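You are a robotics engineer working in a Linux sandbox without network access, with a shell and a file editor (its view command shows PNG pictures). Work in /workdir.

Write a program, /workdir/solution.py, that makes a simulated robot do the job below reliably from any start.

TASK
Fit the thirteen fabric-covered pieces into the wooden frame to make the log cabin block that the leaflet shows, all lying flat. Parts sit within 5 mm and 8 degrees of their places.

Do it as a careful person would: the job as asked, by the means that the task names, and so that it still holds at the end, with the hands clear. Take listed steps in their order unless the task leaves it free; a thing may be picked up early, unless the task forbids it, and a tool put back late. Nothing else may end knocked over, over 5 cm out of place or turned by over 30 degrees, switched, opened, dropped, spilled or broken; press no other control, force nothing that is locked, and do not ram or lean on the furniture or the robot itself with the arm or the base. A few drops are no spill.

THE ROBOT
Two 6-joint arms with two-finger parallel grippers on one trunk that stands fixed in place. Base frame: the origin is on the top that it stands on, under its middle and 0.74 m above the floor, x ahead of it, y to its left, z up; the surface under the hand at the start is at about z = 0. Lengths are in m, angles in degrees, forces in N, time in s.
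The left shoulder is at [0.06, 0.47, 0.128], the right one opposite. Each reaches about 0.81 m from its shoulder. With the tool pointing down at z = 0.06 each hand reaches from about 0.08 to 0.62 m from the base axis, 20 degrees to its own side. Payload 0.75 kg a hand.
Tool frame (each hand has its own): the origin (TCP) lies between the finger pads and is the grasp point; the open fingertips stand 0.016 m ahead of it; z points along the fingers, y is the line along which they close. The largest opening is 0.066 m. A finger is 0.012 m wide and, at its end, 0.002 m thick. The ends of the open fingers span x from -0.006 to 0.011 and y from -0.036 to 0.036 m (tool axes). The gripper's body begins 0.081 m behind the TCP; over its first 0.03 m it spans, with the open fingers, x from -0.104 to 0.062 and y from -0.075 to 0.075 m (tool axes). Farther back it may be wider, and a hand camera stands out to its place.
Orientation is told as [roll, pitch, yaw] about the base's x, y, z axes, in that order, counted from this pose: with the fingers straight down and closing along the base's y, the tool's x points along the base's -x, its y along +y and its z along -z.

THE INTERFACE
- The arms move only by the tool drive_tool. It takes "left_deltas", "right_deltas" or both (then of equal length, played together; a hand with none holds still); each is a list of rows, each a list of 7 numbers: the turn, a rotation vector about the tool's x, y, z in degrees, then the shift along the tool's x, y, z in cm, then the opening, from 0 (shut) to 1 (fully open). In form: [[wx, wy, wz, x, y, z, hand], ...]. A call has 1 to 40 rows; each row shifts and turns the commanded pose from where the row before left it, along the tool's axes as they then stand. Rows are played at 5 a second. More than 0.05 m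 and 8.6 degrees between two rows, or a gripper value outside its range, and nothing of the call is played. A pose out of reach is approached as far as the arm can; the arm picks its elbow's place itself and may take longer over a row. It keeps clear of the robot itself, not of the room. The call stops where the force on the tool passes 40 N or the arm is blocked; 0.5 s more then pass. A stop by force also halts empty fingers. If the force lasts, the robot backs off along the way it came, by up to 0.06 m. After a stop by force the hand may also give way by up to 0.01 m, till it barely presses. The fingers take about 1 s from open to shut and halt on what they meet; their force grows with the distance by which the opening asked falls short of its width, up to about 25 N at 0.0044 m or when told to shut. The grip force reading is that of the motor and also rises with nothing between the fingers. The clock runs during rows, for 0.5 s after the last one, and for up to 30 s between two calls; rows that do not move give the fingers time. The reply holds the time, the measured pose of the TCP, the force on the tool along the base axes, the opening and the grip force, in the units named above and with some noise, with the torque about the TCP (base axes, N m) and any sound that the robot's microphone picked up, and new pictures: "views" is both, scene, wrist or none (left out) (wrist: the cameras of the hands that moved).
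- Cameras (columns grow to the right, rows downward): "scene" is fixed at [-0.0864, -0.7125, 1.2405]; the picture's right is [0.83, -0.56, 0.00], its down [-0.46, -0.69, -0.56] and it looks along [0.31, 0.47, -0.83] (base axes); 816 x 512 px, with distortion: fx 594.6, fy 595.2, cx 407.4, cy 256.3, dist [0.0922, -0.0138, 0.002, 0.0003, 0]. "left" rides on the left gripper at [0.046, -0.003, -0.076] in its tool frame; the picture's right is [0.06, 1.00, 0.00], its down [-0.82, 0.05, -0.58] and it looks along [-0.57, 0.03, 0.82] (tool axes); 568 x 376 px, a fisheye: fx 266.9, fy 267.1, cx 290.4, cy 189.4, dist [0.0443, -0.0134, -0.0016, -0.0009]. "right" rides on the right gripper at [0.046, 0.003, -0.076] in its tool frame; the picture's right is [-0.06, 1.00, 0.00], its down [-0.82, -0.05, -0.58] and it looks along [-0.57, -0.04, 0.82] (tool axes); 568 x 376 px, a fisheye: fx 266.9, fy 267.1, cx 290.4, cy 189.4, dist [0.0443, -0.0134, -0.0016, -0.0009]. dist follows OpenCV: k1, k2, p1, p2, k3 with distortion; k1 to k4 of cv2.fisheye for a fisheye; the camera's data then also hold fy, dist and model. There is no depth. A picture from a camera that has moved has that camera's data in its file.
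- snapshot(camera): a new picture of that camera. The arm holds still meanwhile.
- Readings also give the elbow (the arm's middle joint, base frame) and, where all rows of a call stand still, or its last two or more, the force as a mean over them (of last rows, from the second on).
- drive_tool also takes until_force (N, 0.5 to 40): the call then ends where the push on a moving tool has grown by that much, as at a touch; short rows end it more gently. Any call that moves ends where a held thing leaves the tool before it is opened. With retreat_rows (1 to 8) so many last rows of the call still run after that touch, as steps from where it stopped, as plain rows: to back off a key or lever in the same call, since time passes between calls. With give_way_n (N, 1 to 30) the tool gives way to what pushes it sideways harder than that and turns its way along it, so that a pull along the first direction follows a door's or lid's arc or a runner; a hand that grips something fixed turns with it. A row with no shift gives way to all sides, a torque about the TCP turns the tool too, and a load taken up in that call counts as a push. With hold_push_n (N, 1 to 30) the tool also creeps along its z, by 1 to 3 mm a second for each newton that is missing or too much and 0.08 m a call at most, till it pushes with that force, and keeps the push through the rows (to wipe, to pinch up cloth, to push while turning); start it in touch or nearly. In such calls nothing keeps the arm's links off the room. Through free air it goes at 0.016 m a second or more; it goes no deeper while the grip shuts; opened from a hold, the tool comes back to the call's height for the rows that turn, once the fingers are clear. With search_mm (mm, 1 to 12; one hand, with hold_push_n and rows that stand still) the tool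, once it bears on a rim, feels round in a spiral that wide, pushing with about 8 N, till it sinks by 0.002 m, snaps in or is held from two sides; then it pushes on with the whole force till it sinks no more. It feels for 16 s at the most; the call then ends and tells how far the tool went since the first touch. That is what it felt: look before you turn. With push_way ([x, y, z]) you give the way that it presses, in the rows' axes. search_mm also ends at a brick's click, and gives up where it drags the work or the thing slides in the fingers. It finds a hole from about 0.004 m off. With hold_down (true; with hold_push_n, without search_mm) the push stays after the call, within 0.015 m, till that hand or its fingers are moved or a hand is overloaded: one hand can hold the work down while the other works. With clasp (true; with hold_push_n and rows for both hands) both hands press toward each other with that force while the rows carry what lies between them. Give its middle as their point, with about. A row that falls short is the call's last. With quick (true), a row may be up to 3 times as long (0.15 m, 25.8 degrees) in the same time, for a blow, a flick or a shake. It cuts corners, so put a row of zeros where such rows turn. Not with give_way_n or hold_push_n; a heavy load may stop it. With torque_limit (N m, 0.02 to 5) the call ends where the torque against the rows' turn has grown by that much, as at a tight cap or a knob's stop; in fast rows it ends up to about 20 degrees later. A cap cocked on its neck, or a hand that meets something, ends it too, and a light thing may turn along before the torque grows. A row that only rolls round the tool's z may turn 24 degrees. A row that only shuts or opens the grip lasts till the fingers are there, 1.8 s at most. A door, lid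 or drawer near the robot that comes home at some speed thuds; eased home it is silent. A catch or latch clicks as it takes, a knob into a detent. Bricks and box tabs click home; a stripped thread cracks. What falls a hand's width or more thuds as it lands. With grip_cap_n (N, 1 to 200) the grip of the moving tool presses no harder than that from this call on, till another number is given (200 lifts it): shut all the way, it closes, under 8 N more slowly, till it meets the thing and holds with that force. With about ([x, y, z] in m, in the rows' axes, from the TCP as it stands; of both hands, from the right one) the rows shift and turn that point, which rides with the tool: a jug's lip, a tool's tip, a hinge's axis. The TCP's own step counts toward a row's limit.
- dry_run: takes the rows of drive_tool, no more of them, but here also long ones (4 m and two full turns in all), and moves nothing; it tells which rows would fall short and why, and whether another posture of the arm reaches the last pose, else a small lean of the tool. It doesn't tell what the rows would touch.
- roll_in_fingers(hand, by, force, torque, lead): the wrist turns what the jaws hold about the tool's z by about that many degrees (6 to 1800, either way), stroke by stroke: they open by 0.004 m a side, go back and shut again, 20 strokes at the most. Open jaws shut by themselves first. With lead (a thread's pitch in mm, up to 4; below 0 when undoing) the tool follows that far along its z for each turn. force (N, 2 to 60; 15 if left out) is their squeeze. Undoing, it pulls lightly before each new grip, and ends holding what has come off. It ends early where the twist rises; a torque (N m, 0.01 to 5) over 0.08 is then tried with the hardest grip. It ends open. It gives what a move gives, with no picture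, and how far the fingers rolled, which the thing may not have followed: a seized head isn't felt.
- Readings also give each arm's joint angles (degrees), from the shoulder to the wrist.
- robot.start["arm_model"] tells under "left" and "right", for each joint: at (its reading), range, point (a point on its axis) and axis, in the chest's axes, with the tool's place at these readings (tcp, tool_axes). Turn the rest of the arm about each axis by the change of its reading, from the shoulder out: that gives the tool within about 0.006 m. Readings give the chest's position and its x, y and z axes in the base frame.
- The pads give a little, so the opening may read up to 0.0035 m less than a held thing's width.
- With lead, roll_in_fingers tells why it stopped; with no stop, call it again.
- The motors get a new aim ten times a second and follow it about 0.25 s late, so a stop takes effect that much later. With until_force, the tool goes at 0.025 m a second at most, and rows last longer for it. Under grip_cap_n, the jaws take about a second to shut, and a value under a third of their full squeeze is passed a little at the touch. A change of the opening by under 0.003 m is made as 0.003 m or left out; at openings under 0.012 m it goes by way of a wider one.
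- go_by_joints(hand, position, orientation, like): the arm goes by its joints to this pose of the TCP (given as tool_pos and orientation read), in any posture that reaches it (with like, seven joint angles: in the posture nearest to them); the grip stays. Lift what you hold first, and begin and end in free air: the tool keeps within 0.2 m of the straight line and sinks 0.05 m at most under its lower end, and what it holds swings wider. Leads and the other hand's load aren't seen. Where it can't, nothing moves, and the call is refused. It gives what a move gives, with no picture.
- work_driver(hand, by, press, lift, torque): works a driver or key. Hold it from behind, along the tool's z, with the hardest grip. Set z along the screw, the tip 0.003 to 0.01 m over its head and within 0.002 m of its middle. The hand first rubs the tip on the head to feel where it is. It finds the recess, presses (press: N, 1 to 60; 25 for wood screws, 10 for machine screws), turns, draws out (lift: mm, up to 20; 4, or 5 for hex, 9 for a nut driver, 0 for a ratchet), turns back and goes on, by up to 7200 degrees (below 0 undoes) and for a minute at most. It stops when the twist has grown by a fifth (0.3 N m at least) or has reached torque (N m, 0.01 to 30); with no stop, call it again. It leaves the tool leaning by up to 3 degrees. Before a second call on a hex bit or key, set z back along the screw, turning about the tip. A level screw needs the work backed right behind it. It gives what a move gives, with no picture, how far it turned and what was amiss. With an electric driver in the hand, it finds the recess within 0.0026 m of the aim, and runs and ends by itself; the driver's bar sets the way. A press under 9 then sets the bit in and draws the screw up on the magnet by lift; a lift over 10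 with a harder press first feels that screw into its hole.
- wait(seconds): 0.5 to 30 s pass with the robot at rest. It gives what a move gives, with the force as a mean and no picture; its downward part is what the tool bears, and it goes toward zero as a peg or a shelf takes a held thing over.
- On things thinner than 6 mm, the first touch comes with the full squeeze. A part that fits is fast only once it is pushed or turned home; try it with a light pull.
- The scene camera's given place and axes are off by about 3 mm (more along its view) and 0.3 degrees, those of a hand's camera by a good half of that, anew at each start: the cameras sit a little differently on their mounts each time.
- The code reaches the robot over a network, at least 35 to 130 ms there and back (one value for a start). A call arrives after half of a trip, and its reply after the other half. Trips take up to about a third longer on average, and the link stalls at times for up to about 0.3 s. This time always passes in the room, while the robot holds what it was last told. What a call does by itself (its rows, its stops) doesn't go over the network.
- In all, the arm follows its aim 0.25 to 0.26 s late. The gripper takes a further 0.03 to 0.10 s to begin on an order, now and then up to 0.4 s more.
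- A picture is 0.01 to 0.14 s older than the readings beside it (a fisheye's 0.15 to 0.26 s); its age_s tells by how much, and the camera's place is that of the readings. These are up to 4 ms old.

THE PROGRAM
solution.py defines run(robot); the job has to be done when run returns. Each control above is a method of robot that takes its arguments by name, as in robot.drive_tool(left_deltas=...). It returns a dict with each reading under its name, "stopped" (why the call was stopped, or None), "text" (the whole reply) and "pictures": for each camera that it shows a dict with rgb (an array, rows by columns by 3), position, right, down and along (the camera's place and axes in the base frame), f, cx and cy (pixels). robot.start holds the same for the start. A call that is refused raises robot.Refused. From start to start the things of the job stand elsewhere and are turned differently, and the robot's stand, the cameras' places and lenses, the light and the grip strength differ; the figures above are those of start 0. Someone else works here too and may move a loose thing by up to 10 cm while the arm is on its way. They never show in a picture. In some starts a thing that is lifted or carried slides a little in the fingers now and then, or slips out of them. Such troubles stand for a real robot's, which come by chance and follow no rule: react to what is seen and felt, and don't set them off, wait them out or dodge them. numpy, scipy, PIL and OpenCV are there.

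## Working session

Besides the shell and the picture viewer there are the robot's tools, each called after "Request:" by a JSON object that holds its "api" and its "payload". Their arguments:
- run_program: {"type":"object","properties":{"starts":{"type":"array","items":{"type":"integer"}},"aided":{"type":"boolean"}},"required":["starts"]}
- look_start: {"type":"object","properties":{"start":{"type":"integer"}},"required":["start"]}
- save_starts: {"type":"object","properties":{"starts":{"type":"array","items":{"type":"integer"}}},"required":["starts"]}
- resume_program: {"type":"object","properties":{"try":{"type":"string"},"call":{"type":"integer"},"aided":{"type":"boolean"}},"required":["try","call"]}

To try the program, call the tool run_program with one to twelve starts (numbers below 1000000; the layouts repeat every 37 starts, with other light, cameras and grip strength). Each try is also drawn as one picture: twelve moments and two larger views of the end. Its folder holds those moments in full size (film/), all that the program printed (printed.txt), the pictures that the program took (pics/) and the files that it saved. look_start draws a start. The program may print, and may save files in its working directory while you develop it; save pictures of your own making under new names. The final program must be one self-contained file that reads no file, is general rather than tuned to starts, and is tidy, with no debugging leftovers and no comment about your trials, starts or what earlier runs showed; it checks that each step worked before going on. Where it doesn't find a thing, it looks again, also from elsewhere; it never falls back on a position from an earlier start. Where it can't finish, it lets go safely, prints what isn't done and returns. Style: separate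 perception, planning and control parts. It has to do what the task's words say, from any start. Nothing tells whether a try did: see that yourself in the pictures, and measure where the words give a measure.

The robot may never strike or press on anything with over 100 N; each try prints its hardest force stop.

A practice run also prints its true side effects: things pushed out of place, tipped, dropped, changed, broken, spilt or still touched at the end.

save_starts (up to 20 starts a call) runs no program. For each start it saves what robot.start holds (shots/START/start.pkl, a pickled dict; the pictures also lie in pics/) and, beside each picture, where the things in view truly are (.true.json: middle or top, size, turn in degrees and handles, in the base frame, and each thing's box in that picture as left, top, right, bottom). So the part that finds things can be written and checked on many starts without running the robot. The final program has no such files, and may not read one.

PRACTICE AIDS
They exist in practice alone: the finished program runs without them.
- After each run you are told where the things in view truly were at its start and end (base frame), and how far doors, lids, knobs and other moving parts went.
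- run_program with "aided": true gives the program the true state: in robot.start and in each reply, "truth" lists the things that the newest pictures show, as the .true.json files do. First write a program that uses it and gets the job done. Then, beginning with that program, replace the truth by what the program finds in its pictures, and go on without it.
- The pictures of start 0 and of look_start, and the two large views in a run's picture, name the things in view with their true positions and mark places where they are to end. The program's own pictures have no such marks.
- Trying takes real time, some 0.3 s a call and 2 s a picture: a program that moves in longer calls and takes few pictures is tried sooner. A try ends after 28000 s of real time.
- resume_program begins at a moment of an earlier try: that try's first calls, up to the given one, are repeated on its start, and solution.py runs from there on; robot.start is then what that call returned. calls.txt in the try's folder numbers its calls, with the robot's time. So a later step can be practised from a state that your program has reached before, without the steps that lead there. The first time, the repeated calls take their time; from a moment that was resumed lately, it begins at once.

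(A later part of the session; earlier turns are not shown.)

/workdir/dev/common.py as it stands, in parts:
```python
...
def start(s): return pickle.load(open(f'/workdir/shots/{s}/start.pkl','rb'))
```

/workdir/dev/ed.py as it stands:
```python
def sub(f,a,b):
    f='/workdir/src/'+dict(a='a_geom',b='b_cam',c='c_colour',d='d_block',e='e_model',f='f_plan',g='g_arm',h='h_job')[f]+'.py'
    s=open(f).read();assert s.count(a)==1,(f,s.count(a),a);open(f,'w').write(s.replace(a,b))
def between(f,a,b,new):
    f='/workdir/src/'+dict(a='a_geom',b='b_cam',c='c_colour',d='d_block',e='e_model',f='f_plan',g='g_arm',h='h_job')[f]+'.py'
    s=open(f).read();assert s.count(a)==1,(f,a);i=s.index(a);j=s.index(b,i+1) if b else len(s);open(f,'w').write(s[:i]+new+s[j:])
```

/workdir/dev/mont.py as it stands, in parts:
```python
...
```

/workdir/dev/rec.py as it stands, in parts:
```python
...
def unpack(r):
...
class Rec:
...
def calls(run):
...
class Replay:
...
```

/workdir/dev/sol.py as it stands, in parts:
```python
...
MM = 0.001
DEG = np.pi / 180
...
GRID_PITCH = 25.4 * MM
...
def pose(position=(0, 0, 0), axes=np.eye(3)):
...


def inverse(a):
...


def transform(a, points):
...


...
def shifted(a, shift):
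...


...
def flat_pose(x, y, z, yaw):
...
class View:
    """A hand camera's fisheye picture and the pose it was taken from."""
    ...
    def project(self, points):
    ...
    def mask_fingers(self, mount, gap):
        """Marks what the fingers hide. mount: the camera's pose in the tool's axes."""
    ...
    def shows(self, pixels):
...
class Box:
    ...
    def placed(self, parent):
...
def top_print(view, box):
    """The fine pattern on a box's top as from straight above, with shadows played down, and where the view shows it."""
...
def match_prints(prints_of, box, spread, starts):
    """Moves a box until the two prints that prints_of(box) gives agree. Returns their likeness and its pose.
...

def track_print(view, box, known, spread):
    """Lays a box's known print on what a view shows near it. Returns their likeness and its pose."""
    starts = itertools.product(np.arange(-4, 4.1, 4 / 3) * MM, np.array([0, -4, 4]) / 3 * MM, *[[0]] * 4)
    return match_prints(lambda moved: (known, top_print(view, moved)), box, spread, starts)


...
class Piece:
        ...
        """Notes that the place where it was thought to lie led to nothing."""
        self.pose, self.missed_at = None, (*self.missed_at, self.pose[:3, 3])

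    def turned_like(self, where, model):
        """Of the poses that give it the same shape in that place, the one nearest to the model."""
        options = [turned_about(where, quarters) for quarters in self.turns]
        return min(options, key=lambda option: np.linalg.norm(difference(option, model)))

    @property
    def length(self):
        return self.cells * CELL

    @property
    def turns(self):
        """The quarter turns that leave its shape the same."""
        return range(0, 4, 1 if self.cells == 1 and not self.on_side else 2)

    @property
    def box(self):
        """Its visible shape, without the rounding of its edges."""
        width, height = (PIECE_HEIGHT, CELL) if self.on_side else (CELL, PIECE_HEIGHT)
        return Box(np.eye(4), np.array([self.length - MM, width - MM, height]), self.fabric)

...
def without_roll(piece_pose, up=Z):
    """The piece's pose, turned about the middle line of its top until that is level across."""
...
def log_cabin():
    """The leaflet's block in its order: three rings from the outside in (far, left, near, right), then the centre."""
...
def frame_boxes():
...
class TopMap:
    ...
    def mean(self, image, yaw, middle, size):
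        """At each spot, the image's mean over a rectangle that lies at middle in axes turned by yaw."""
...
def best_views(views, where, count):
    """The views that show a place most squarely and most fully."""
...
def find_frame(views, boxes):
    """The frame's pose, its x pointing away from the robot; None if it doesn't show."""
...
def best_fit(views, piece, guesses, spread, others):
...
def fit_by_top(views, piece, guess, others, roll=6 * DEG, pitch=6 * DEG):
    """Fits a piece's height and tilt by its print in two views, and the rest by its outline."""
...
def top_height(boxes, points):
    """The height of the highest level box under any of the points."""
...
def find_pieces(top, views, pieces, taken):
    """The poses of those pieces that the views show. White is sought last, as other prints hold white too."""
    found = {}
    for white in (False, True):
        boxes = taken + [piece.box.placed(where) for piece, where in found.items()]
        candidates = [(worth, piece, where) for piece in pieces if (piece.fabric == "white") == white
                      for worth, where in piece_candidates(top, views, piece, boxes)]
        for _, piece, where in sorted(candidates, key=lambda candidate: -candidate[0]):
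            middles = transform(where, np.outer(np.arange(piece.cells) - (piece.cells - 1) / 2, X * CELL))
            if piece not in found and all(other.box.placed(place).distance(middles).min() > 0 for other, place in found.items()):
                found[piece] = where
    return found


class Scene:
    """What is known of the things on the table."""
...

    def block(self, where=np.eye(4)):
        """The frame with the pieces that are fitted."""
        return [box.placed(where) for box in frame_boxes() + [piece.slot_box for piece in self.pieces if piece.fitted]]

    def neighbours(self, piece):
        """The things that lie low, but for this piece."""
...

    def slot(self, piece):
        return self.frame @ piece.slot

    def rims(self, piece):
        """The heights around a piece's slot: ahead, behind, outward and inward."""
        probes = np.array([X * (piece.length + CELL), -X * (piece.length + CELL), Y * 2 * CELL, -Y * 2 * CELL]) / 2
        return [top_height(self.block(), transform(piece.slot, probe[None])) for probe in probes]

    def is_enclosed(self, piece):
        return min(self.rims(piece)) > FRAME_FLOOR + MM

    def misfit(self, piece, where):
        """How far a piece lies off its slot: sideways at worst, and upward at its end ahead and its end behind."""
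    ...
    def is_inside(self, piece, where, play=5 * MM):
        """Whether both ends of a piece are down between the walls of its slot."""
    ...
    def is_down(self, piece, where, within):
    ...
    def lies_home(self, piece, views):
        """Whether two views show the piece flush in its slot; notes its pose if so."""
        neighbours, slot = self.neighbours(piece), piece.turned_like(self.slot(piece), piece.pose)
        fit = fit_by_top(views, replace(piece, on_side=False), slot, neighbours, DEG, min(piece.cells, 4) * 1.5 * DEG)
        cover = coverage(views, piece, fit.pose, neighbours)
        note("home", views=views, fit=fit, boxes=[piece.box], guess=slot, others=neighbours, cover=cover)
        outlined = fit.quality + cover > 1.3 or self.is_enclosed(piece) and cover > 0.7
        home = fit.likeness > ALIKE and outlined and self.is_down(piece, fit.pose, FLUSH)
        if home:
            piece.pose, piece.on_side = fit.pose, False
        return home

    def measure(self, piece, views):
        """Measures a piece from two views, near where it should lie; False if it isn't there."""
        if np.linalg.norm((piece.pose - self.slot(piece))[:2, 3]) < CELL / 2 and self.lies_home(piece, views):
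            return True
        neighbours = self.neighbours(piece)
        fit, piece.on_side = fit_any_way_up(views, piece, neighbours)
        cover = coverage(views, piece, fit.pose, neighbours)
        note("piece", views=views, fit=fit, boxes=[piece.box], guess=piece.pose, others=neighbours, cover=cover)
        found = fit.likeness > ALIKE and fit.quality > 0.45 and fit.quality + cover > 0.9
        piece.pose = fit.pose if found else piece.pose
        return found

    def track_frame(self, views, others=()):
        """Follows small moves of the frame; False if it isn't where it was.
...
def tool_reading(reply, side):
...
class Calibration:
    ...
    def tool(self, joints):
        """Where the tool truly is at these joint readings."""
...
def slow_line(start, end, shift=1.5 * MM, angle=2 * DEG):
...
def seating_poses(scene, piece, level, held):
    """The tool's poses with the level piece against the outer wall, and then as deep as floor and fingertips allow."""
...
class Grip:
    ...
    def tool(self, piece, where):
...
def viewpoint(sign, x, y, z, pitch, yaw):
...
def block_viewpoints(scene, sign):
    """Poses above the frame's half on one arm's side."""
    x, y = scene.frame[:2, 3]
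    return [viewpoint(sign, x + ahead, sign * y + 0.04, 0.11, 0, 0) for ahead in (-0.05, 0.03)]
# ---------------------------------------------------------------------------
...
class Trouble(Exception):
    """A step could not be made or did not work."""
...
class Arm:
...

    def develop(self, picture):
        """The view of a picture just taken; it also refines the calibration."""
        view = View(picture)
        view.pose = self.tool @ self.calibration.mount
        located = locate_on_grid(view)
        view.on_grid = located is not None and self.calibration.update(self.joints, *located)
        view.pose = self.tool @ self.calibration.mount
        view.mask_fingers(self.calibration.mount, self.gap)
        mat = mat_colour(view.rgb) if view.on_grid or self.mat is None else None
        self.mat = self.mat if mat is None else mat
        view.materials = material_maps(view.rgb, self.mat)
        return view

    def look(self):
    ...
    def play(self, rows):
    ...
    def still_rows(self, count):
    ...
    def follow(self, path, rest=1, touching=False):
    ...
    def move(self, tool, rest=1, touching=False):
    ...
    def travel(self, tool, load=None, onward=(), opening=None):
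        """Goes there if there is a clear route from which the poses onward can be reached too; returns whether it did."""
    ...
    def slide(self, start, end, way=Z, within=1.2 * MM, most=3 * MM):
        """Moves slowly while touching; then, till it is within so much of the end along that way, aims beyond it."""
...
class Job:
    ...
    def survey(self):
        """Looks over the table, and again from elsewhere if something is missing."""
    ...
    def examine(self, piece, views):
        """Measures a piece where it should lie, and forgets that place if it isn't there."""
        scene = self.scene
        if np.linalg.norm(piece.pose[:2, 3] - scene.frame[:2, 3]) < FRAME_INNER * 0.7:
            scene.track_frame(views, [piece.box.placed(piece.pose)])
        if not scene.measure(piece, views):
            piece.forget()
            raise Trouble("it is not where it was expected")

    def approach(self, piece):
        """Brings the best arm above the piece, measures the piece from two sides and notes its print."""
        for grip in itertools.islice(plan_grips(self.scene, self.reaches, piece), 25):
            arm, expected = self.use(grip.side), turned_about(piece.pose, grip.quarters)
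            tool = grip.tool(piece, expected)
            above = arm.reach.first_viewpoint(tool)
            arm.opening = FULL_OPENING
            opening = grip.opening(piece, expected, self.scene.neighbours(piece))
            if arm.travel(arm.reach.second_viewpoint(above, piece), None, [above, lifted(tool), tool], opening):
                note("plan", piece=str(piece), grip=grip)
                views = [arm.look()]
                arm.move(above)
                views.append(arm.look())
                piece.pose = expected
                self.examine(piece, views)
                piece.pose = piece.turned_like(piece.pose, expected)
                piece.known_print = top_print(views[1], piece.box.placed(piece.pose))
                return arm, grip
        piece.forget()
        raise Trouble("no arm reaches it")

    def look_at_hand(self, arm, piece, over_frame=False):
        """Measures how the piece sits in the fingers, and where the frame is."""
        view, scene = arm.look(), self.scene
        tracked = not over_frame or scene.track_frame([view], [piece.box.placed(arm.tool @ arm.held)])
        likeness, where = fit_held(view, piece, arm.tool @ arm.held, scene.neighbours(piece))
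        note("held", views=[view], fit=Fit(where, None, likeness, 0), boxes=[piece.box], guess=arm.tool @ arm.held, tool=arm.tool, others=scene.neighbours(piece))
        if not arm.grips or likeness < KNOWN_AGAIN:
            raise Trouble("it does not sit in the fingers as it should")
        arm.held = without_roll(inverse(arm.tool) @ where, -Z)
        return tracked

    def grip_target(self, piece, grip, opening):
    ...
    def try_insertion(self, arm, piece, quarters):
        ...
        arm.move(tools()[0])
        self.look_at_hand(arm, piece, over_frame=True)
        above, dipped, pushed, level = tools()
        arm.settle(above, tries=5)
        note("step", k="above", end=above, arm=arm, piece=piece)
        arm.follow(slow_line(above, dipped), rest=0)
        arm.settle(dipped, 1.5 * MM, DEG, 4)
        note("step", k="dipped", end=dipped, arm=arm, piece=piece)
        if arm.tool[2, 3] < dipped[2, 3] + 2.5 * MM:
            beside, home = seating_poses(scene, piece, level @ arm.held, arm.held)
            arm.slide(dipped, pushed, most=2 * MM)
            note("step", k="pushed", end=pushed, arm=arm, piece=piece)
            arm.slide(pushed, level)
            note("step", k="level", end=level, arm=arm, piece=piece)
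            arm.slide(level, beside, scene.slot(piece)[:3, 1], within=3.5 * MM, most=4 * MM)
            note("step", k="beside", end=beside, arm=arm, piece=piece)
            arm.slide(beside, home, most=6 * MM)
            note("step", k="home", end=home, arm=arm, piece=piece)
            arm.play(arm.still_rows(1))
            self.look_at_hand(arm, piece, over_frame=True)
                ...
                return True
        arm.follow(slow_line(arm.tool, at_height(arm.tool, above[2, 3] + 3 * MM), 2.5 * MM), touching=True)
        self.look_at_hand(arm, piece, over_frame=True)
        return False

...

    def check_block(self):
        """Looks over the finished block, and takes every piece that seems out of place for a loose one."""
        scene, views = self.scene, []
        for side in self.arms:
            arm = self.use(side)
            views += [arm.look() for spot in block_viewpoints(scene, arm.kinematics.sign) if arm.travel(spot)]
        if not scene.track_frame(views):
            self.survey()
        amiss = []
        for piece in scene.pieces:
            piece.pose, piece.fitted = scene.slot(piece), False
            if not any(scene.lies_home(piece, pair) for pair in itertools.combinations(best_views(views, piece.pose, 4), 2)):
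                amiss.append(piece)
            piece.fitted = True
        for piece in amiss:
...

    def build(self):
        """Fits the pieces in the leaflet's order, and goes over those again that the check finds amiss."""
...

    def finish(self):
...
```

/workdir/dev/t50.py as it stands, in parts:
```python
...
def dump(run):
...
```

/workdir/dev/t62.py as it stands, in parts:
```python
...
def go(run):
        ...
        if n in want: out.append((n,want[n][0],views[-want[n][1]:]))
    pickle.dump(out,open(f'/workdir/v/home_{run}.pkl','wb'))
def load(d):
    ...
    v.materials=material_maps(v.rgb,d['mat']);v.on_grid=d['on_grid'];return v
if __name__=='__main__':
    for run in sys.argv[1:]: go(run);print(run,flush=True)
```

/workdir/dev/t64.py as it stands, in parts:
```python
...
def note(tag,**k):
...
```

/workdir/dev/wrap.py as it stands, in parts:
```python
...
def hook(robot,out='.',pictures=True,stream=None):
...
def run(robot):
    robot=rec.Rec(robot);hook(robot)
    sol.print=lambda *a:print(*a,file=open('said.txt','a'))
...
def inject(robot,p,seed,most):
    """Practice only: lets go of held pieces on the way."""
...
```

View /workdir/v/a.jpg

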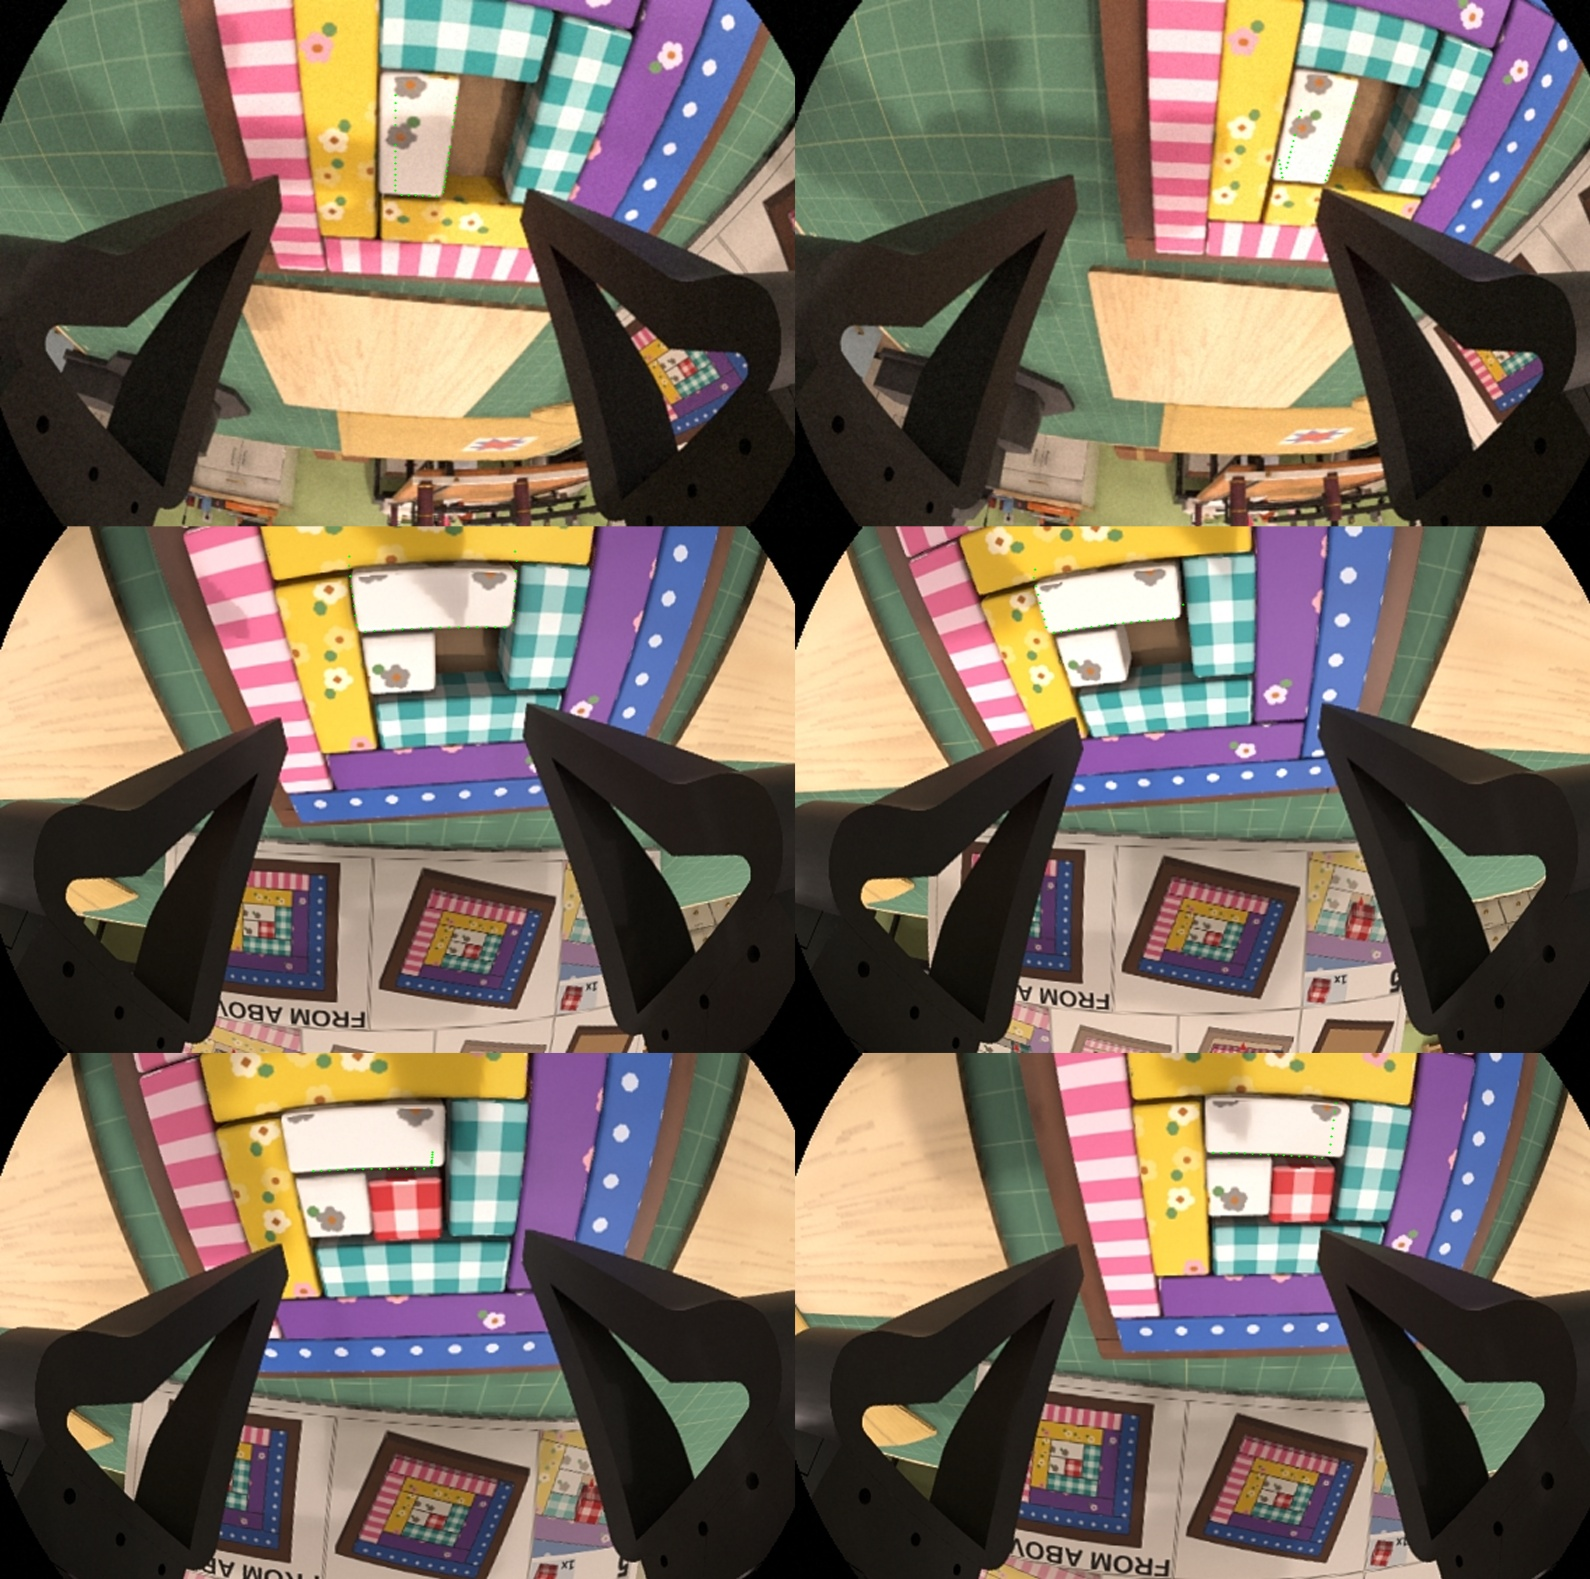

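```bash
cd /workdir/dev; cat > t65.py <<'E'
from t62 import *
from viz import *
import sol,copy
def setup(run):
    D=pickle.load(open(f'/workdir/v/home_{run}.pkl','rb'))
    ch=[d for d in D if d[1]=='check']
    if not ch: return None
    V=[load(d) for d in ch[0][2]];sc=Scene()
    for p in sc.pieces: p.fitted=True
    F={s:find_frame([v for v,d in zip(V,ch[0][2]) if d['side']==s],sc.block()) for s in('left','right')}
    if F['left'] is None or F['right'] is None: return None
    shift=np.round((F['left']-F['right'])[:3,3]/GRID_PITCH)*GRID_PITCH
    def ld(d):
        v=load(d)
        if d['side']=='right': v.pose=shifted(v.pose,shift)
        return v
    sc.frame=F['left'];V=[ld(d) for d in ch[0][2]];sc.track_frame(V);sc.track_frame(V)
    return sc,V,[(n,k,[ld(d) for d in vs]) for n,k,vs in D if k!='check' and n<ch[0][0]]
def hyp(sc,p,views,side):
    q=replace(p,on_side=side);g=shifted(sc.slot(p),Z*2.5*MM*side)
    f=best_fit(views,q,[g],[1.5*MM,1.5*MM,.5*MM,.5*DEG,.3*DEG,DEG],sc.neighbours(p));return f
if __name__=='__main__':
  for run in sys.argv[1:]:
    S=setup(run)
    if S is None: print(run,'skip');continue
    sc,V,I=S;names=[q.fabric+str(q.cells) for q in sc.pieces];final=sc.frame;out=[]
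    for n,k,vs in I:
        i=names.index(k);p=sc.pieces[i]
        for j,q in enumerate(sc.pieces): q.fitted=j<i
        p.pose=sc.slot(p);sc.track_frame(vs,[p.box.placed(p.pose)]);p.pose=sc.slot(p)
        if sc.lies_home(p,vs): p.known_print=top_print(best_views(vs,p.pose,1)[0],p.box.placed(p.pose));p.rel=inverse(sc.frame)@p.pose
        sc.frame=final
    for p in sc.pieces: p.fitted=True
    for p,k in zip(sc.pieces,names):
        p.fitted=False;p.pose=None
        l=[track_print(v,p.box.placed(sc.frame@p.rel),p.known_print,[1.5*MM,1.5*MM,0,0,0,DEG])[0] for v in best_views(V,sc.slot(p),4)] if p.known_print else [0]
        a,b=hyp(sc,p,V,False),hyp(sc,p,V,True);p.fitted=True
        out.append('%s l%.2f %.2f/%.2f'%(k[:2]+k[-1],max(l),a.quality,b.quality))
    print(run,' | '.join(out),flush=True)
E
L=$(cd ../runs; ls -d 015* 016* 017*); export OMP_NUM_THREADS=1 OPENBLAS_NUM_THREADS=1; time (echo $L | xargs -n 1 -P 2 timeout 500 python3 t65.py)
```

```text
015_start39 bl7 l0.94 1.00/0.63 | bl6 l0.99 0.99/0.71 | pi6 l0.98 0.92/0.52 | pi5 l0.97 1.00/0.74 | pu5 l0.97 0.97/0.59 | pu4 l0.97 0.95/0.73 | ye4 l0.96 0.99/0.37 | ye3 l0.95 0.87/0.54 | te3 l0.98 1.00/0.74 | te2 l0.98 0.90/0.57 | wh2 l0.99 1.00/0.67 | wh1 l0.98 0.97/0.73 | re1 l0.98 0.53/0.82
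015_start40 bl7 l0.96 0.94/0.58 | bl6 l0.99 1.00/0.77 | pi6 l0.98 0.98/0.44 | pi5 l0.97 0.99/0.73 | pu5 l0.97 0.91/0.65 | pu4 l0.99 0.99/0.61 | ye4 l0.98 0.92/0.38 | ye3 l0.98 0.87/0.61 | te3 l0.99 1.00/0.59 | te2 l0.99 1.00/0.45 | wh2 l0.98 0.87/0.50 | wh1 l0.99 0.92/0.67 | re1 l0.99 0.93/0.63
015_start41 skip
015_start44 bl7 l0.95 0.96/0.56 | bl6 l0.99 1.00/0.75 | pi6 l0.98 1.00/0.50 | pi5 l0.96 1.00/0.73 | pu5 l0.95 0.96/0.72 | pu4 l0.98 1.00/0.73 | ye4 l0.98 0.97/0.62 | ye3 l0.99 0.89/0.64 | te3 l0.99 1.00/0.74 | te2 l0.99 0.60/0.61 | wh2 l0.99 0.96/0.51 | wh1 l0.99 0.98/0.42 | re1 l0.97 0.75/0.54
015_start45 bl7 l0.97 0.97/0.56 | bl6 l0.98 1.00/0.69 | pi6 l0.96 0.97/0.27 | pi5 l0.96 1.00/0.72 | pu5 l0.96 0.92/0.66 | pu4 l0.98 0.90/0.47 | ye4 l0.98 0.93/0.62 | ye3 l0.93 0.91/0.62 | te3 l0.98 0.94/0.76 | te2 l0.97 0.57/0.61 | wh2 l0.95 0.81/0.56 | wh1 l0.98 0.92/0.57 | re1 l1.00 0.83/0.70
015_start59 bl7 l0.95 0.97/0.62 | bl6 l0.99 0.98/0.71 | pi6 l0.99 0.97/0.14 | pi5 l0.97 1.00/0.72 | pu5 l0.96 0.92/0.64 | pu4 l0.98 0.92/0.66 | ye4 l0.99 0.78/0.65 | ye3 l0.99 0.90/0.62 | te3 l0.98 0.98/0.68 | te2 l0.98 0.87/0.41 | wh2 l0.97 0.57/0.76 | wh1 l0.99 0.71/0.75 | re1 l0.97 0.73/0.62
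016_start11 bl7 l0.96 0.96/0.57 | bl6 l0.99 0.99/0.68 | pi6 l0.87 0.94/0.24 | pi5 l0.95 1.00/0.74 | pu5 l0.93 0.89/0.62 | pu4 l0.98 0.84/0.64 | ye4 l0.96 0.93/0.43 | ye3 l0.91 0.96/0.68 | te3 l0.98 0.96/0.78 | te2 l0.96 0.97/0.46 | wh2 l0.98 0.86/0.43 | wh1 l0.97 0.96/0.41 | re1 l0.99 0.71/0.72
016_start12 bl7 l0.97 0.95/0.58 | bl6 l0.99 1.00/0.70 | pi6 l0.97 0.98/0.43 | pi5 l0.97 1.00/0.73 | pu5 l0.98 0.92/0.58 | pu4 l0.99 0.95/0.65 | ye4 l0.96 0.87/0.39 | ye3 l0.96 0.91/0.64 | te3 l0.98 0.97/0.76 | te2 l0.98 0.75/0.56 | wh2 l0.99 0.82/0.29 | wh1 l0.99 0.93/0.40 | re1 l0.98 0.84/0.84
016_start14 bl7 l0.94 0.98/0.65 | bl6 l0.98 0.99/0.77 | pi6 l0.98 0.99/0.57 | pi5 l0.96 1.00/0.71 | pu5 l0.90 0.95/0.60 | pu4 l0.96 0.88/0.62 | ye4 l0.94 0.96/0.43 | ye3 l0.93 0.91/0.62 | te3 l0.98 0.99/0.63 | te2 l0.99 0.94/0.55 | wh2 l0.97 0.84/0.78 | wh1 l0.94 0.96/0.66 | re1 l0.99 0.71/0.76
016_start16 bl7 l0.95 0.97/0.64 | bl6 l0.98 0.99/0.75 | pi6 l0.99 0.85/0.57 | pi5 l0.95 1.00/0.70 | pu5 l0.94 0.93/0.67 | pu4 l0.97 0.95/0.46 | ye4 l0.97 0.78/0.40 | ye3 l0.97 0.91/0.51 | te3 l0.97 0.96/0.65 | te2 l0.99 0.92/0.58 | wh2 l0.96 0.85/0.73 | wh1 l0.98 0.90/0.54 | re1 l0.97 0.67/0.72
016_start17 bl7 l0.95 0.98/0.66 | bl6 l0.99 1.00/0.75 | pi6 l0.97 0.98/0.41 | pi5 l0.96 1.00/0.72 | pu5 l0.96 0.92/0.62 | pu4 l0.95 0.96/0.74 | ye4 l0.96 0.95/0.38 | ye3 l0.94 0.95/0.65 | te3 l0.88 0.94/0.75 | te2 l0.98 0.88/0.57 | wh2 l0.95 0.66/0.56 | wh1 l0.98 0.85/0.63 | re1 l0.98 0.62/0.69
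016_start18 bl7 l0.96 0.97/0.56 | bl6 l0.98 0.98/0.73 | pi6 l0.93 0.90/0.52 | pi5 l0.97 1.00/0.73 | pu5 l0.96 0.94/0.61 | pu4 l0.99 0.92/0.55 | ye4 l0.98 0.95/0.31 | ye3 l0.98 0.93/0.62 | te3 l0.99 0.98/0.63 | te2 l0.97 0.96/0.40 | wh2 l0.97 1.00/0.55 | wh1 l0.99 0.95/0.68 | re1 l0.98 0.78/0.88
016_start21 bl7 l0.96 0.98/0.64 | bl6 l0.98 0.99/0.75 | pi6 l0.95 0.99/0.43 | pi5 l0.92 1.00/0.71 | pu5 l0.97 0.95/0.69 | pu4 l0.98 0.87/0.68 | ye4 l0.98 0.76/0.45 | ye3 l0.97 0.93/0.60 | te3 l0.98 0.95/0.74 | te2 l0.98 0.83/0.63 | wh2 l0.97 0.88/0.42 | wh1 l0.98 0.99/0.53 | re1 l0.98 0.58/0.78
016_start23 bl7 l0.96 0.97/0.61 | bl6 l0.99 0.99/0.69 | pi6 l0.97 0.93/0.39 | pi5 l0.97 1.00/0.72 | pu5 l0.97 0.94/0.55 | pu4 l0.98 0.93/0.66 | ye4 l0.95 0.90/0.42 | ye3 l0.96 0.95/0.66 | te3 l0.97 0.98/0.71 | te2 l0.99 1.00/0.55 | wh2 l0.97 1.00/0.35 | wh1 l0.99 0.83/0.51 | re1 l1.00 0.92/0.67
016_start24 bl7 l0.96 0.97/0.64 | bl6 l0.99 1.00/0.75 | pi6 l0.97 0.98/0.16 | pi5 l0.97 1.00/0.72 | pu5 l0.97 0.92/0.61 | pu4 l0.98 0.98/0.64 | ye4 l0.96 0.83/0.34 | ye3 l0.97 0.85/0.59 | te3 l0.99 0.99/0.75 | te2 l0.98 0.68/0.43 | wh2 l0.97 0.79/0.20 | wh1 l0.98 0.88/0.74 | re1 l0.99 0.90/0.74
016_start41 bl7 l0.96 0.96/0.56 | bl6 l0.98 0.99/0.76 | pi6 l0.98 0.99/0.59 | pi5 l0.96 1.00/0.73 | pu5 l0.96 0.91/0.64 | pu4 l0.96 0.84/0.75 | ye4 l0.97 0.99/0.47 | ye3 l0.97 0.86/0.75 | te3 l0.98 0.99/0.74 | te2 l0.99 0.93/0.57 | wh2 l0.97 1.00/0.47 | wh1 l0.97 0.96/0.53 | re1 l0.99 1.00/0.78
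017_start27 skip
017_start26 bl7 l0.94 0.98/0.56 | bl6 l0.99 0.99/0.71 | pi6 l0.94 0.99/0.63 | pi5 l0.96 1.00/0.73 | pu5 l0.96 0.91/0.58 | pu4 l0.98 0.82/0.73 | ye4 l0.94 0.84/0.45 | ye3 l0.94 0.96/0.65 | te3 l0.99 0.89/0.70 | te2 l0.99 0.96/0.34 | wh2 l0.97 0.60/0.73 | wh1 l0.99 0.85/0.73 | re1 l0.99 0.51/0.69
017_start28 bl7 l0.95 0.97/0.67 | bl6 l0.98 1.00/0.74 | pi6 l0.97 0.99/0.56 | pi5 l0.98 1.00/0.72 | pu5 l0.97 0.92/0.58 | pu4 l0.01 0.89/0.51 | ye4 l0.97 0.93/0.59 | ye3 l0.98 0.90/0.64 | te3 l0.99 0.94/0.68 | te2 l0.99 0.95/0.59 | wh2 l0.10 0.29/0.89 | wh1 l0.97 0.89/0.39 | re1 l0.00 0.90/0.66
017_start29 bl7 l0.97 0.97/0.54 | bl6 l0.99 0.99/0.75 | pi6 l0.97 0.98/0.42 | pi5 l0.97 1.00/0.72 | pu5 l0.97 0.96/0.63 | pu4 l0.98 0.99/0.62 | ye4 l0.98 0.96/0.37 | ye3 l0.99 0.88/0.54 | te3 l0.99 1.00/0.67 | te2 l0.99 0.91/0.74 | wh2 l0.98 0.97/0.83 | wh1 l0.98 0.96/0.70 | re1 l0.98 0.74/0.69
017_start31 bl7 l0.97 0.97/0.67 | bl6 l0.99 0.99/0.70 | pi6 l0.90 0.99/0.23 | pi5 l0.97 1.00/0.73 | pu5 l0.95 0.87/0.59 | pu4 l0.98 0.96/0.70 | ye4 l0.93 0.76/0.39 | ye3 l0.94 0.92/0.56 | te3 l0.98 0.99/0.67 | te2 l0.99 0.91/0.62 | wh2 l0.00 0.67/0.74 | wh1 l0.97 0.94/0.58 | re1 l0.98 0.80/0.77
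017_start32 bl7 l0.95 0.99/0.54 | bl6 l0.99 1.00/0.75 | pi6 l0.97 0.99/0.36 | pi5 l0.98 1.00/0.73 | pu5 l0.97 0.90/0.60 | pu4 l0.96 0.99/0.75 | ye4 l0.98 0.85/0.60 | ye3 l0.97 0.91/0.64 | te3 l0.99 1.00/0.58 | te2 l0.99 0.91/0.68 | wh2 l0.95 0.74/0.72 | wh1 l0.99 0.96/0.39 | re1 l0.98 0.59/0.79
real	2m21.905s
user	4m33.875s
sys	0m5.702s
```

```bash
cd /workdir/dev; cat >> wrap.py <<'E'
import pickle,copy
def save_state(job,name):
    robot=job.arms['left'].robot;top=job.scene.top
    for a in job.arms.values(): a.robot=None
    job.scene.top=None
    try: pickle.dump(job,open(name,'wb'))
    finally:
        job.scene.top=top
        for a in job.arms.values(): a.robot=robot
def keep_states(robot,out='.'):
    att=sol.Job.attempt
    def attempt(self,piece):
        save_state(self,out+'/state%03d.pkl'%robot.n);return att(self,piece)
    sol.Job.attempt=attempt
    chk=sol.Job.check_block
    def check(self):
        save_state(self,out+'/state%03d.pkl'%robot.n);return chk(self)
    sol.Job.check_block=check
def resume(robot,name,todo):
    """Goes on from a saved state."""
    robot=rec.Rec(robot);hook(robot);keep_states(robot)
    sol.print=lambda *a:print(*a,file=open('said.txt','a'))
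    job=pickle.load(open(name,'rb'))
    for a in job.arms.values(): a.robot=robot
    for p in job.scene.pieces:
        for k,v in vars(sol.log_cabin()[0]).items(): vars(p).setdefault(k,v)
    try: todo(job);job.finish();sol.print('loose',*job.scene.loose)
    except Exception: traceback.print_exc(file=open('said.txt','a'));raise
E
sed -i 's/    robot=rec.Rec(robot);hook(robot)$/    robot=rec.Rec(robot);hook(robot);keep_states(robot)/' wrap.py
cat > t66.py <<'E'
import sys,rec,wrap,sol,os
run=sys.argv[1];robot=rec.Replay(run);out=f'/workdir/runs/{run}'
wrap.inject(robot,0.12,int(robot.start['left_tool_pos'][0]*1e4+robot.start['right_tool_pos'][2]*1e6),5)
wrap.keep_states(robot,out)
ex=sol.Job.examine
def examine(self,piece,views):
    ex(self,piece,views);piece.known_print=sol.top_print(sol.best_views(views,piece.pose,1)[0],piece.box.placed(piece.pose))
sol.Job.examine=examine
try: sol.run(robot)
except rec.End as e: print(e)
print(robot.n)
E
cmp sol.py ../v/sol_017.py; ls -ld ../runs/017_start27; export OMP_NUM_THREADS=1 OPENBLAS_NUM_THREADS=1; (python3 t66.py 017_start27 > /tmp/r27.txt 2>&1 &) ; (python3 t66.py 017_start28 > /tmp/r28.txt 2>&1 &); sleep 45; ls ../runs/017_start27/state* ../runs/017_start28/state*; cat /tmp/r2[78].txt; head -5 ../runs/017_start27/calls.txt; tail -3 ../runs/017_start27/calls.txt
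```

```text
drwxr-xr-x 4 agent agent 4096 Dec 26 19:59 ../runs/017_start27
../runs/017_start27/state000.pkl
../runs/017_start27/state043.pkl
../runs/017_start27/state085.pkl
../runs/017_start27/state104.pkl
../runs/017_start28/state000.pkl
../runs/017_start28/state059.pkl
../runs/017_start28/state100.pkl
../runs/017_start28/state118.pkl
1 0.3 s dry_run
2 6.9 s drive_tool
3 7.0 s dry_run
4 8.8 s drive_tool
5 8.8 s snapshot
732 1109.0 s snapshot
733 1110.1 s dry_run
734 1117.9 s drive_tool
```

```bash
cd /workdir; cat /tmp/r2[78].txt; ls runs/017_start27/state* runs/017_start28/state* | tr '\n' ' '; cat > dev/t67.py <<'E'
from t62 import *
from viz import *
import types
st=rec.unpack(next(rec.calls('017_start28'))[2]);sc=Scene();sc.frame=flat_pose(.34,-.04,0,0)
for ahead,side,z in [(-.05,.04,.11),(.03,.04,.11),(-.03,.03,.11),(-.02,.03,.11),(0,.03,.11),(-.03,0,.11),(-.03,.04,.14),(-.01,.04,.14),(-0.01,.02,.12),(-.04,.025,.13),(0,.025,.13),(-.06,.025,.13)]:
    v=View(st['pictures']['left']);mount=inverse(tool_reading(st,'left'))@v.pose
    v.pose=viewpoint(1,.34+ahead,-.04+side,z,0,0)@mount;v.mask_fingers(mount,.066)
    cov=[v.shows(v.project(transform(sc.slot(p),[(x,y,.01) for x in np.linspace(-p.length/2,p.length/2,9) for y in(-.01,0,.01)]))).mean() for p in sc.pieces]
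    print(ahead,side,z,np.round(cov,1))
E
cd dev; python3 t67.py
```

```text
runs/017_start27/state000.pkl runs/017_start27/state043.pkl runs/017_start27/state085.pkl runs/017_start27/state104.pkl runs/017_start27/state171.pkl runs/017_start27/state197.pkl runs/017_start27/state270.pkl runs/017_start27/state289.pkl runs/017_start28/state000.pkl runs/017_start28/state059.pkl runs/017_start28/state100.pkl runs/017_start28/state118.pkl runs/017_start28/state191.pkl runs/017_start28/state211.pkl runs/017_start28/state263.pkl -0.05 0.04 0.11 [0.8 1.  1.  0.3 0.8 1.  1.  0.2 0.9 1.  0.6 0.2 1. ]
0.03 0.04 0.11 [0.6 0.6 0.  0.7 0.8 0.7 0.  0.9 1.  0.8 0.7 1.  1. ]
-0.03 0.03 0.11 [0.8 0.9 1.  0.5 0.8 1.  1.  0.4 0.9 1.  1.  0.2 1. ]
-0.02 0.03 0.11 [0.8 0.9 0.7 0.6 0.8 1.  1.  0.5 0.8 1.  1.  0.4 1. ]
0 0.03 0.11 [0.7 0.7 0.  0.7 0.7 0.9 0.7 0.8 0.8 1.  1.  1.  1. ]
-0.03 0 0.11 [1.  0.7 1.  0.6 1.  0.8 1.  0.8 1.  1.  1.  1.  1. ]
-0.03 0.04 0.14 [0.8 1.  1.  0.6 0.7 1.  1.  0.6 0.7 1.  1.  0.5 0.9]
-0.01 0.04 0.14 [0.7 0.9 0.4 0.7 0.7 1.  1.  0.8 0.7 1.  1.  1.  1. ]
-0.01 0.02 0.12 [0.8 0.8 0.4 0.7 0.8 1.  1.  0.7 0.9 1.  1.  0.9 1. ]
-0.04 0.025 0.13 [0.9 0.9 1.  0.4 0.9 1.  1.  0.4 1.  1.  0.9 0.5 1. ]
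0 0.025 0.13 [0.7 0.7 0.  0.8 0.7 0.9 0.8 0.9 0.8 1.  1.  1.  1. ]
-0.06 0.025 0.13 [0.9 0.9 1.  0.4 1.  1.  1.  0.4 1.  1.  0.7 0.9 1. ]
```

```bash
cd /workdir/dev; cat > e70.py <<'E'
from ed import *
# rims: the whole inner side counts
between('d','    def rims(self, piece):','    def is_enclosed','''    def rims(self, piece):
        """The heights around a piece's slot: ahead, behind, outward and inward."""
        end = X[None] * (piece.length + CELL) / 2
        return [top_height(self.block(), transform(piece.slot, probes)) for probes in (end, -end, piece.middles + Y * CELL, piece.middles - Y * CELL)]

''')
sub('d','''    @property
    def turns(self):''','''    @property
    def middles(self):
        """The middles of its cells, in its own axes."""
        return np.outer(np.arange(self.cells) - (self.cells - 1) / 2, X * CELL)

    @property
    def turns(self):''')
sub('d','middles = transform(where, np.outer(np.arange(piece.cells) - (piece.cells - 1) / 2, X * CELL))','middles = transform(where, piece.middles)')
sub('d','''        home = fit.likeness > ALIKE and outlined and self.is_down(piece, fit.pose, FLUSH)
''','''        home = fit.likeness > ALIKE and outlined and self.is_down(piece, fit.pose, FLUSH) and min(self.misfit(piece, fit.pose)) > -SEATED
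''')
sub('d','''        if home:
            piece.pose, piece.on_side = fit.pose, False
        return home
''','''        piece.pose = fit.pose if home else piece.pose
        return home
''')
sub('d','fit = fit_by_top(views, replace(piece, on_side=False), slot,','fit = fit_by_top(views, piece, slot,')
sub('d','''        if np.linalg.norm((piece.pose - self.slot(piece))[:2, 3]) < CELL / 2 and self.lies_home(piece, views):''',
'''        if not piece.on_side and np.linalg.norm((piece.pose - self.slot(piece))[:2, 3]) < CELL / 2 and self.lies_home(piece, views):''')
sub('d','''    def measure(self, piece, views):''','''    def is_undisturbed(self, piece, views):
        """Whether a fitted piece still lies home with the same face up. One that shows another has been rolled onto its side."""
        piece.pose = piece.turned_like(self.slot(piece), piece.pose)
        views, spread = best_views(views, piece.pose, 4), [2 * MM, 2 * MM, 0, 0, 0, DEG]
        likeness = max(track_print(view, piece.box.placed(piece.pose), piece.known_print, spread, 3)[0] for view in views)
        note("same", piece=str(piece), likeness=round(likeness, 2))
        piece.on_side = likeness < ALIKE
        return not piece.on_side and any(self.lies_home(piece, pair) for pair in itertools.combinations(views, 2))

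    def measure(self, piece, views):''')
between('c','def track_print(',None,'''def track_print(view, box, known, spread, across=1):
    """Lays a box's known print on what a view shows near it. Returns their likeness and its pose.

    It is sought three steps each way along the box, and so many across it.
    """
    step = 4 / 3 * MM
    starts = itertools.product(np.arange(-3, 4) * step, np.arange(-across, across + 1) * step, *[[0]] * 4)
    return match_prints(lambda moved: (known, top_print(view, moved)), box, spread, starts)


''')
sub('d','''    def turned_like(self, where, model):''','''    def note_print(self, view, where):
        self.known_print = top_print(view, self.box.placed(where))

    def turned_like(self, where, model):''')
# job
sub('h','''        """Measures a piece where it should lie, and forgets that place if it isn't there."""
        scene = self.scene
''','''        """Measures a piece where it should lie and notes its print, or forgets that place if it isn't there."""
        scene, expected = self.scene, piece.pose
''')
sub('h','''            raise Trouble("it is not where it was expected")
''','''            raise Trouble("it is not where it was expected")
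        piece.pose = piece.turned_like(piece.pose, expected)
        piece.note_print(views[0], piece.pose)
''')
sub('h','''        """Brings the best arm above the piece, measures the piece from two sides and notes its print."""''','''        """Brings the best arm above the piece and measures the piece from two sides."""''')
sub('h','''                views = [arm.look()]
                arm.move(above)
                views.append(arm.look())
                piece.pose = expected
                self.examine(piece, views)
                piece.pose = piece.turned_like(piece.pose, expected)
                piece.known_print = top_print(views[1], piece.box.placed(piece.pose))
''','''                from_beside = arm.look()
                arm.move(above)
                piece.pose = expected
                self.examine(piece, [arm.look(), from_beside])
''')
sub('h','''        arm.held = without_roll(inverse(arm.tool) @ where, -Z)
''','''        arm.held = without_roll(inverse(arm.tool) @ where, -Z)
        piece.note_print(view, arm.tool @ arm.held)
''')
between('h','        if arm.tool[2, 3] < dipped[2, 3] + 2.5 * MM:','        arm.follow(slow_line(arm.tool, at_height','''        if not arm.is_held_up(dipped):
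            arm.slide(dipped, pushed, most=2 * MM)
            note("step", k="pushed", end=pushed, arm=arm, piece=piece)
            arm.slide(pushed, level)
            note("step", k="level", end=level, arm=arm, piece=piece)
        if not arm.is_held_up(level):
            beside, home = seating_poses(scene, piece, level @ arm.held, arm.held)
            arm.slide(level, beside, scene.slot(piece)[:3, 1], within=3.5 * MM, most=4 * MM)
            note("step", k="beside", end=beside, arm=arm, piece=piece)
            arm.slide(beside, home, most=6 * MM)
            note("step", k="home", end=home, arm=arm, piece=piece)
            arm.play(arm.still_rows(1))
            self.look_at_hand(arm, piece, over_frame=True)
            note("inside", misfit=np.round(np.array(scene.misfit(piece, arm.tool @ arm.held)) / MM, 1), rims=scene.rims(piece))
            if scene.is_inside(piece, arm.tool @ arm.held, 7 * MM):
                return True
''')
sub('g','''    def develop(self, picture):''','''    def is_held_up(self, tool):
        """Whether something keeps the tool from coming down to that pose."""
        return self.tool[2, 3] > tool[2, 3] + 2.7 * MM

    def develop(self, picture):''')
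between('h','    def check_block(self):','    def build(','''    def check_block(self):
        """Looks over the finished block, and takes every piece that seems out of place for a loose one."""
        scene, views = self.scene, []
        for side in self.arms:
            arm = self.use(side)
            arm.opening = FULL_OPENING
            views += [arm.look() for spot in block_viewpoints(scene, arm.kinematics.sign) if arm.travel(spot)]
        if not scene.track_frame(views):
            self.survey()
        for piece in [piece for piece in scene.pieces if not scene.is_undisturbed(piece, views)]:
            piece.fitted = False

''')
sub('f','''    return [viewpoint(sign, x + ahead, sign * y + 0.04, 0.11, 0, 0) for ahead in (-0.05, 0.03)]''','''    return [viewpoint(sign, x + ahead, sign * y + aside, 0.12, 0, 0) for ahead, aside in ((-0.045, 0.04), (0, 0.02))]''')
between('d','    def block(self, where=np.eye(4)):','    def slot(self','''    def block(self, where=np.eye(4), without=None):
        """The frame with the pieces that are fitted."""
        slots = [piece.slot_box for piece in self.pieces if piece.fitted and piece is not without]
        return [box.placed(where) for box in frame_boxes() + slots]

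    def neighbours(self, piece):
        """The things that lie low, but for this piece."""
        lying = [other for other in self.loose if other is not piece and other.pose is not None]
        return self.block(self.frame, piece) + [other.box.placed(other.pose) for other in lying]

''')
E
cat /tmp/r2[78].txt; ls ../runs/017_start27/state* ../runs/017_start28/state* | wc -l
```

```text
33
```

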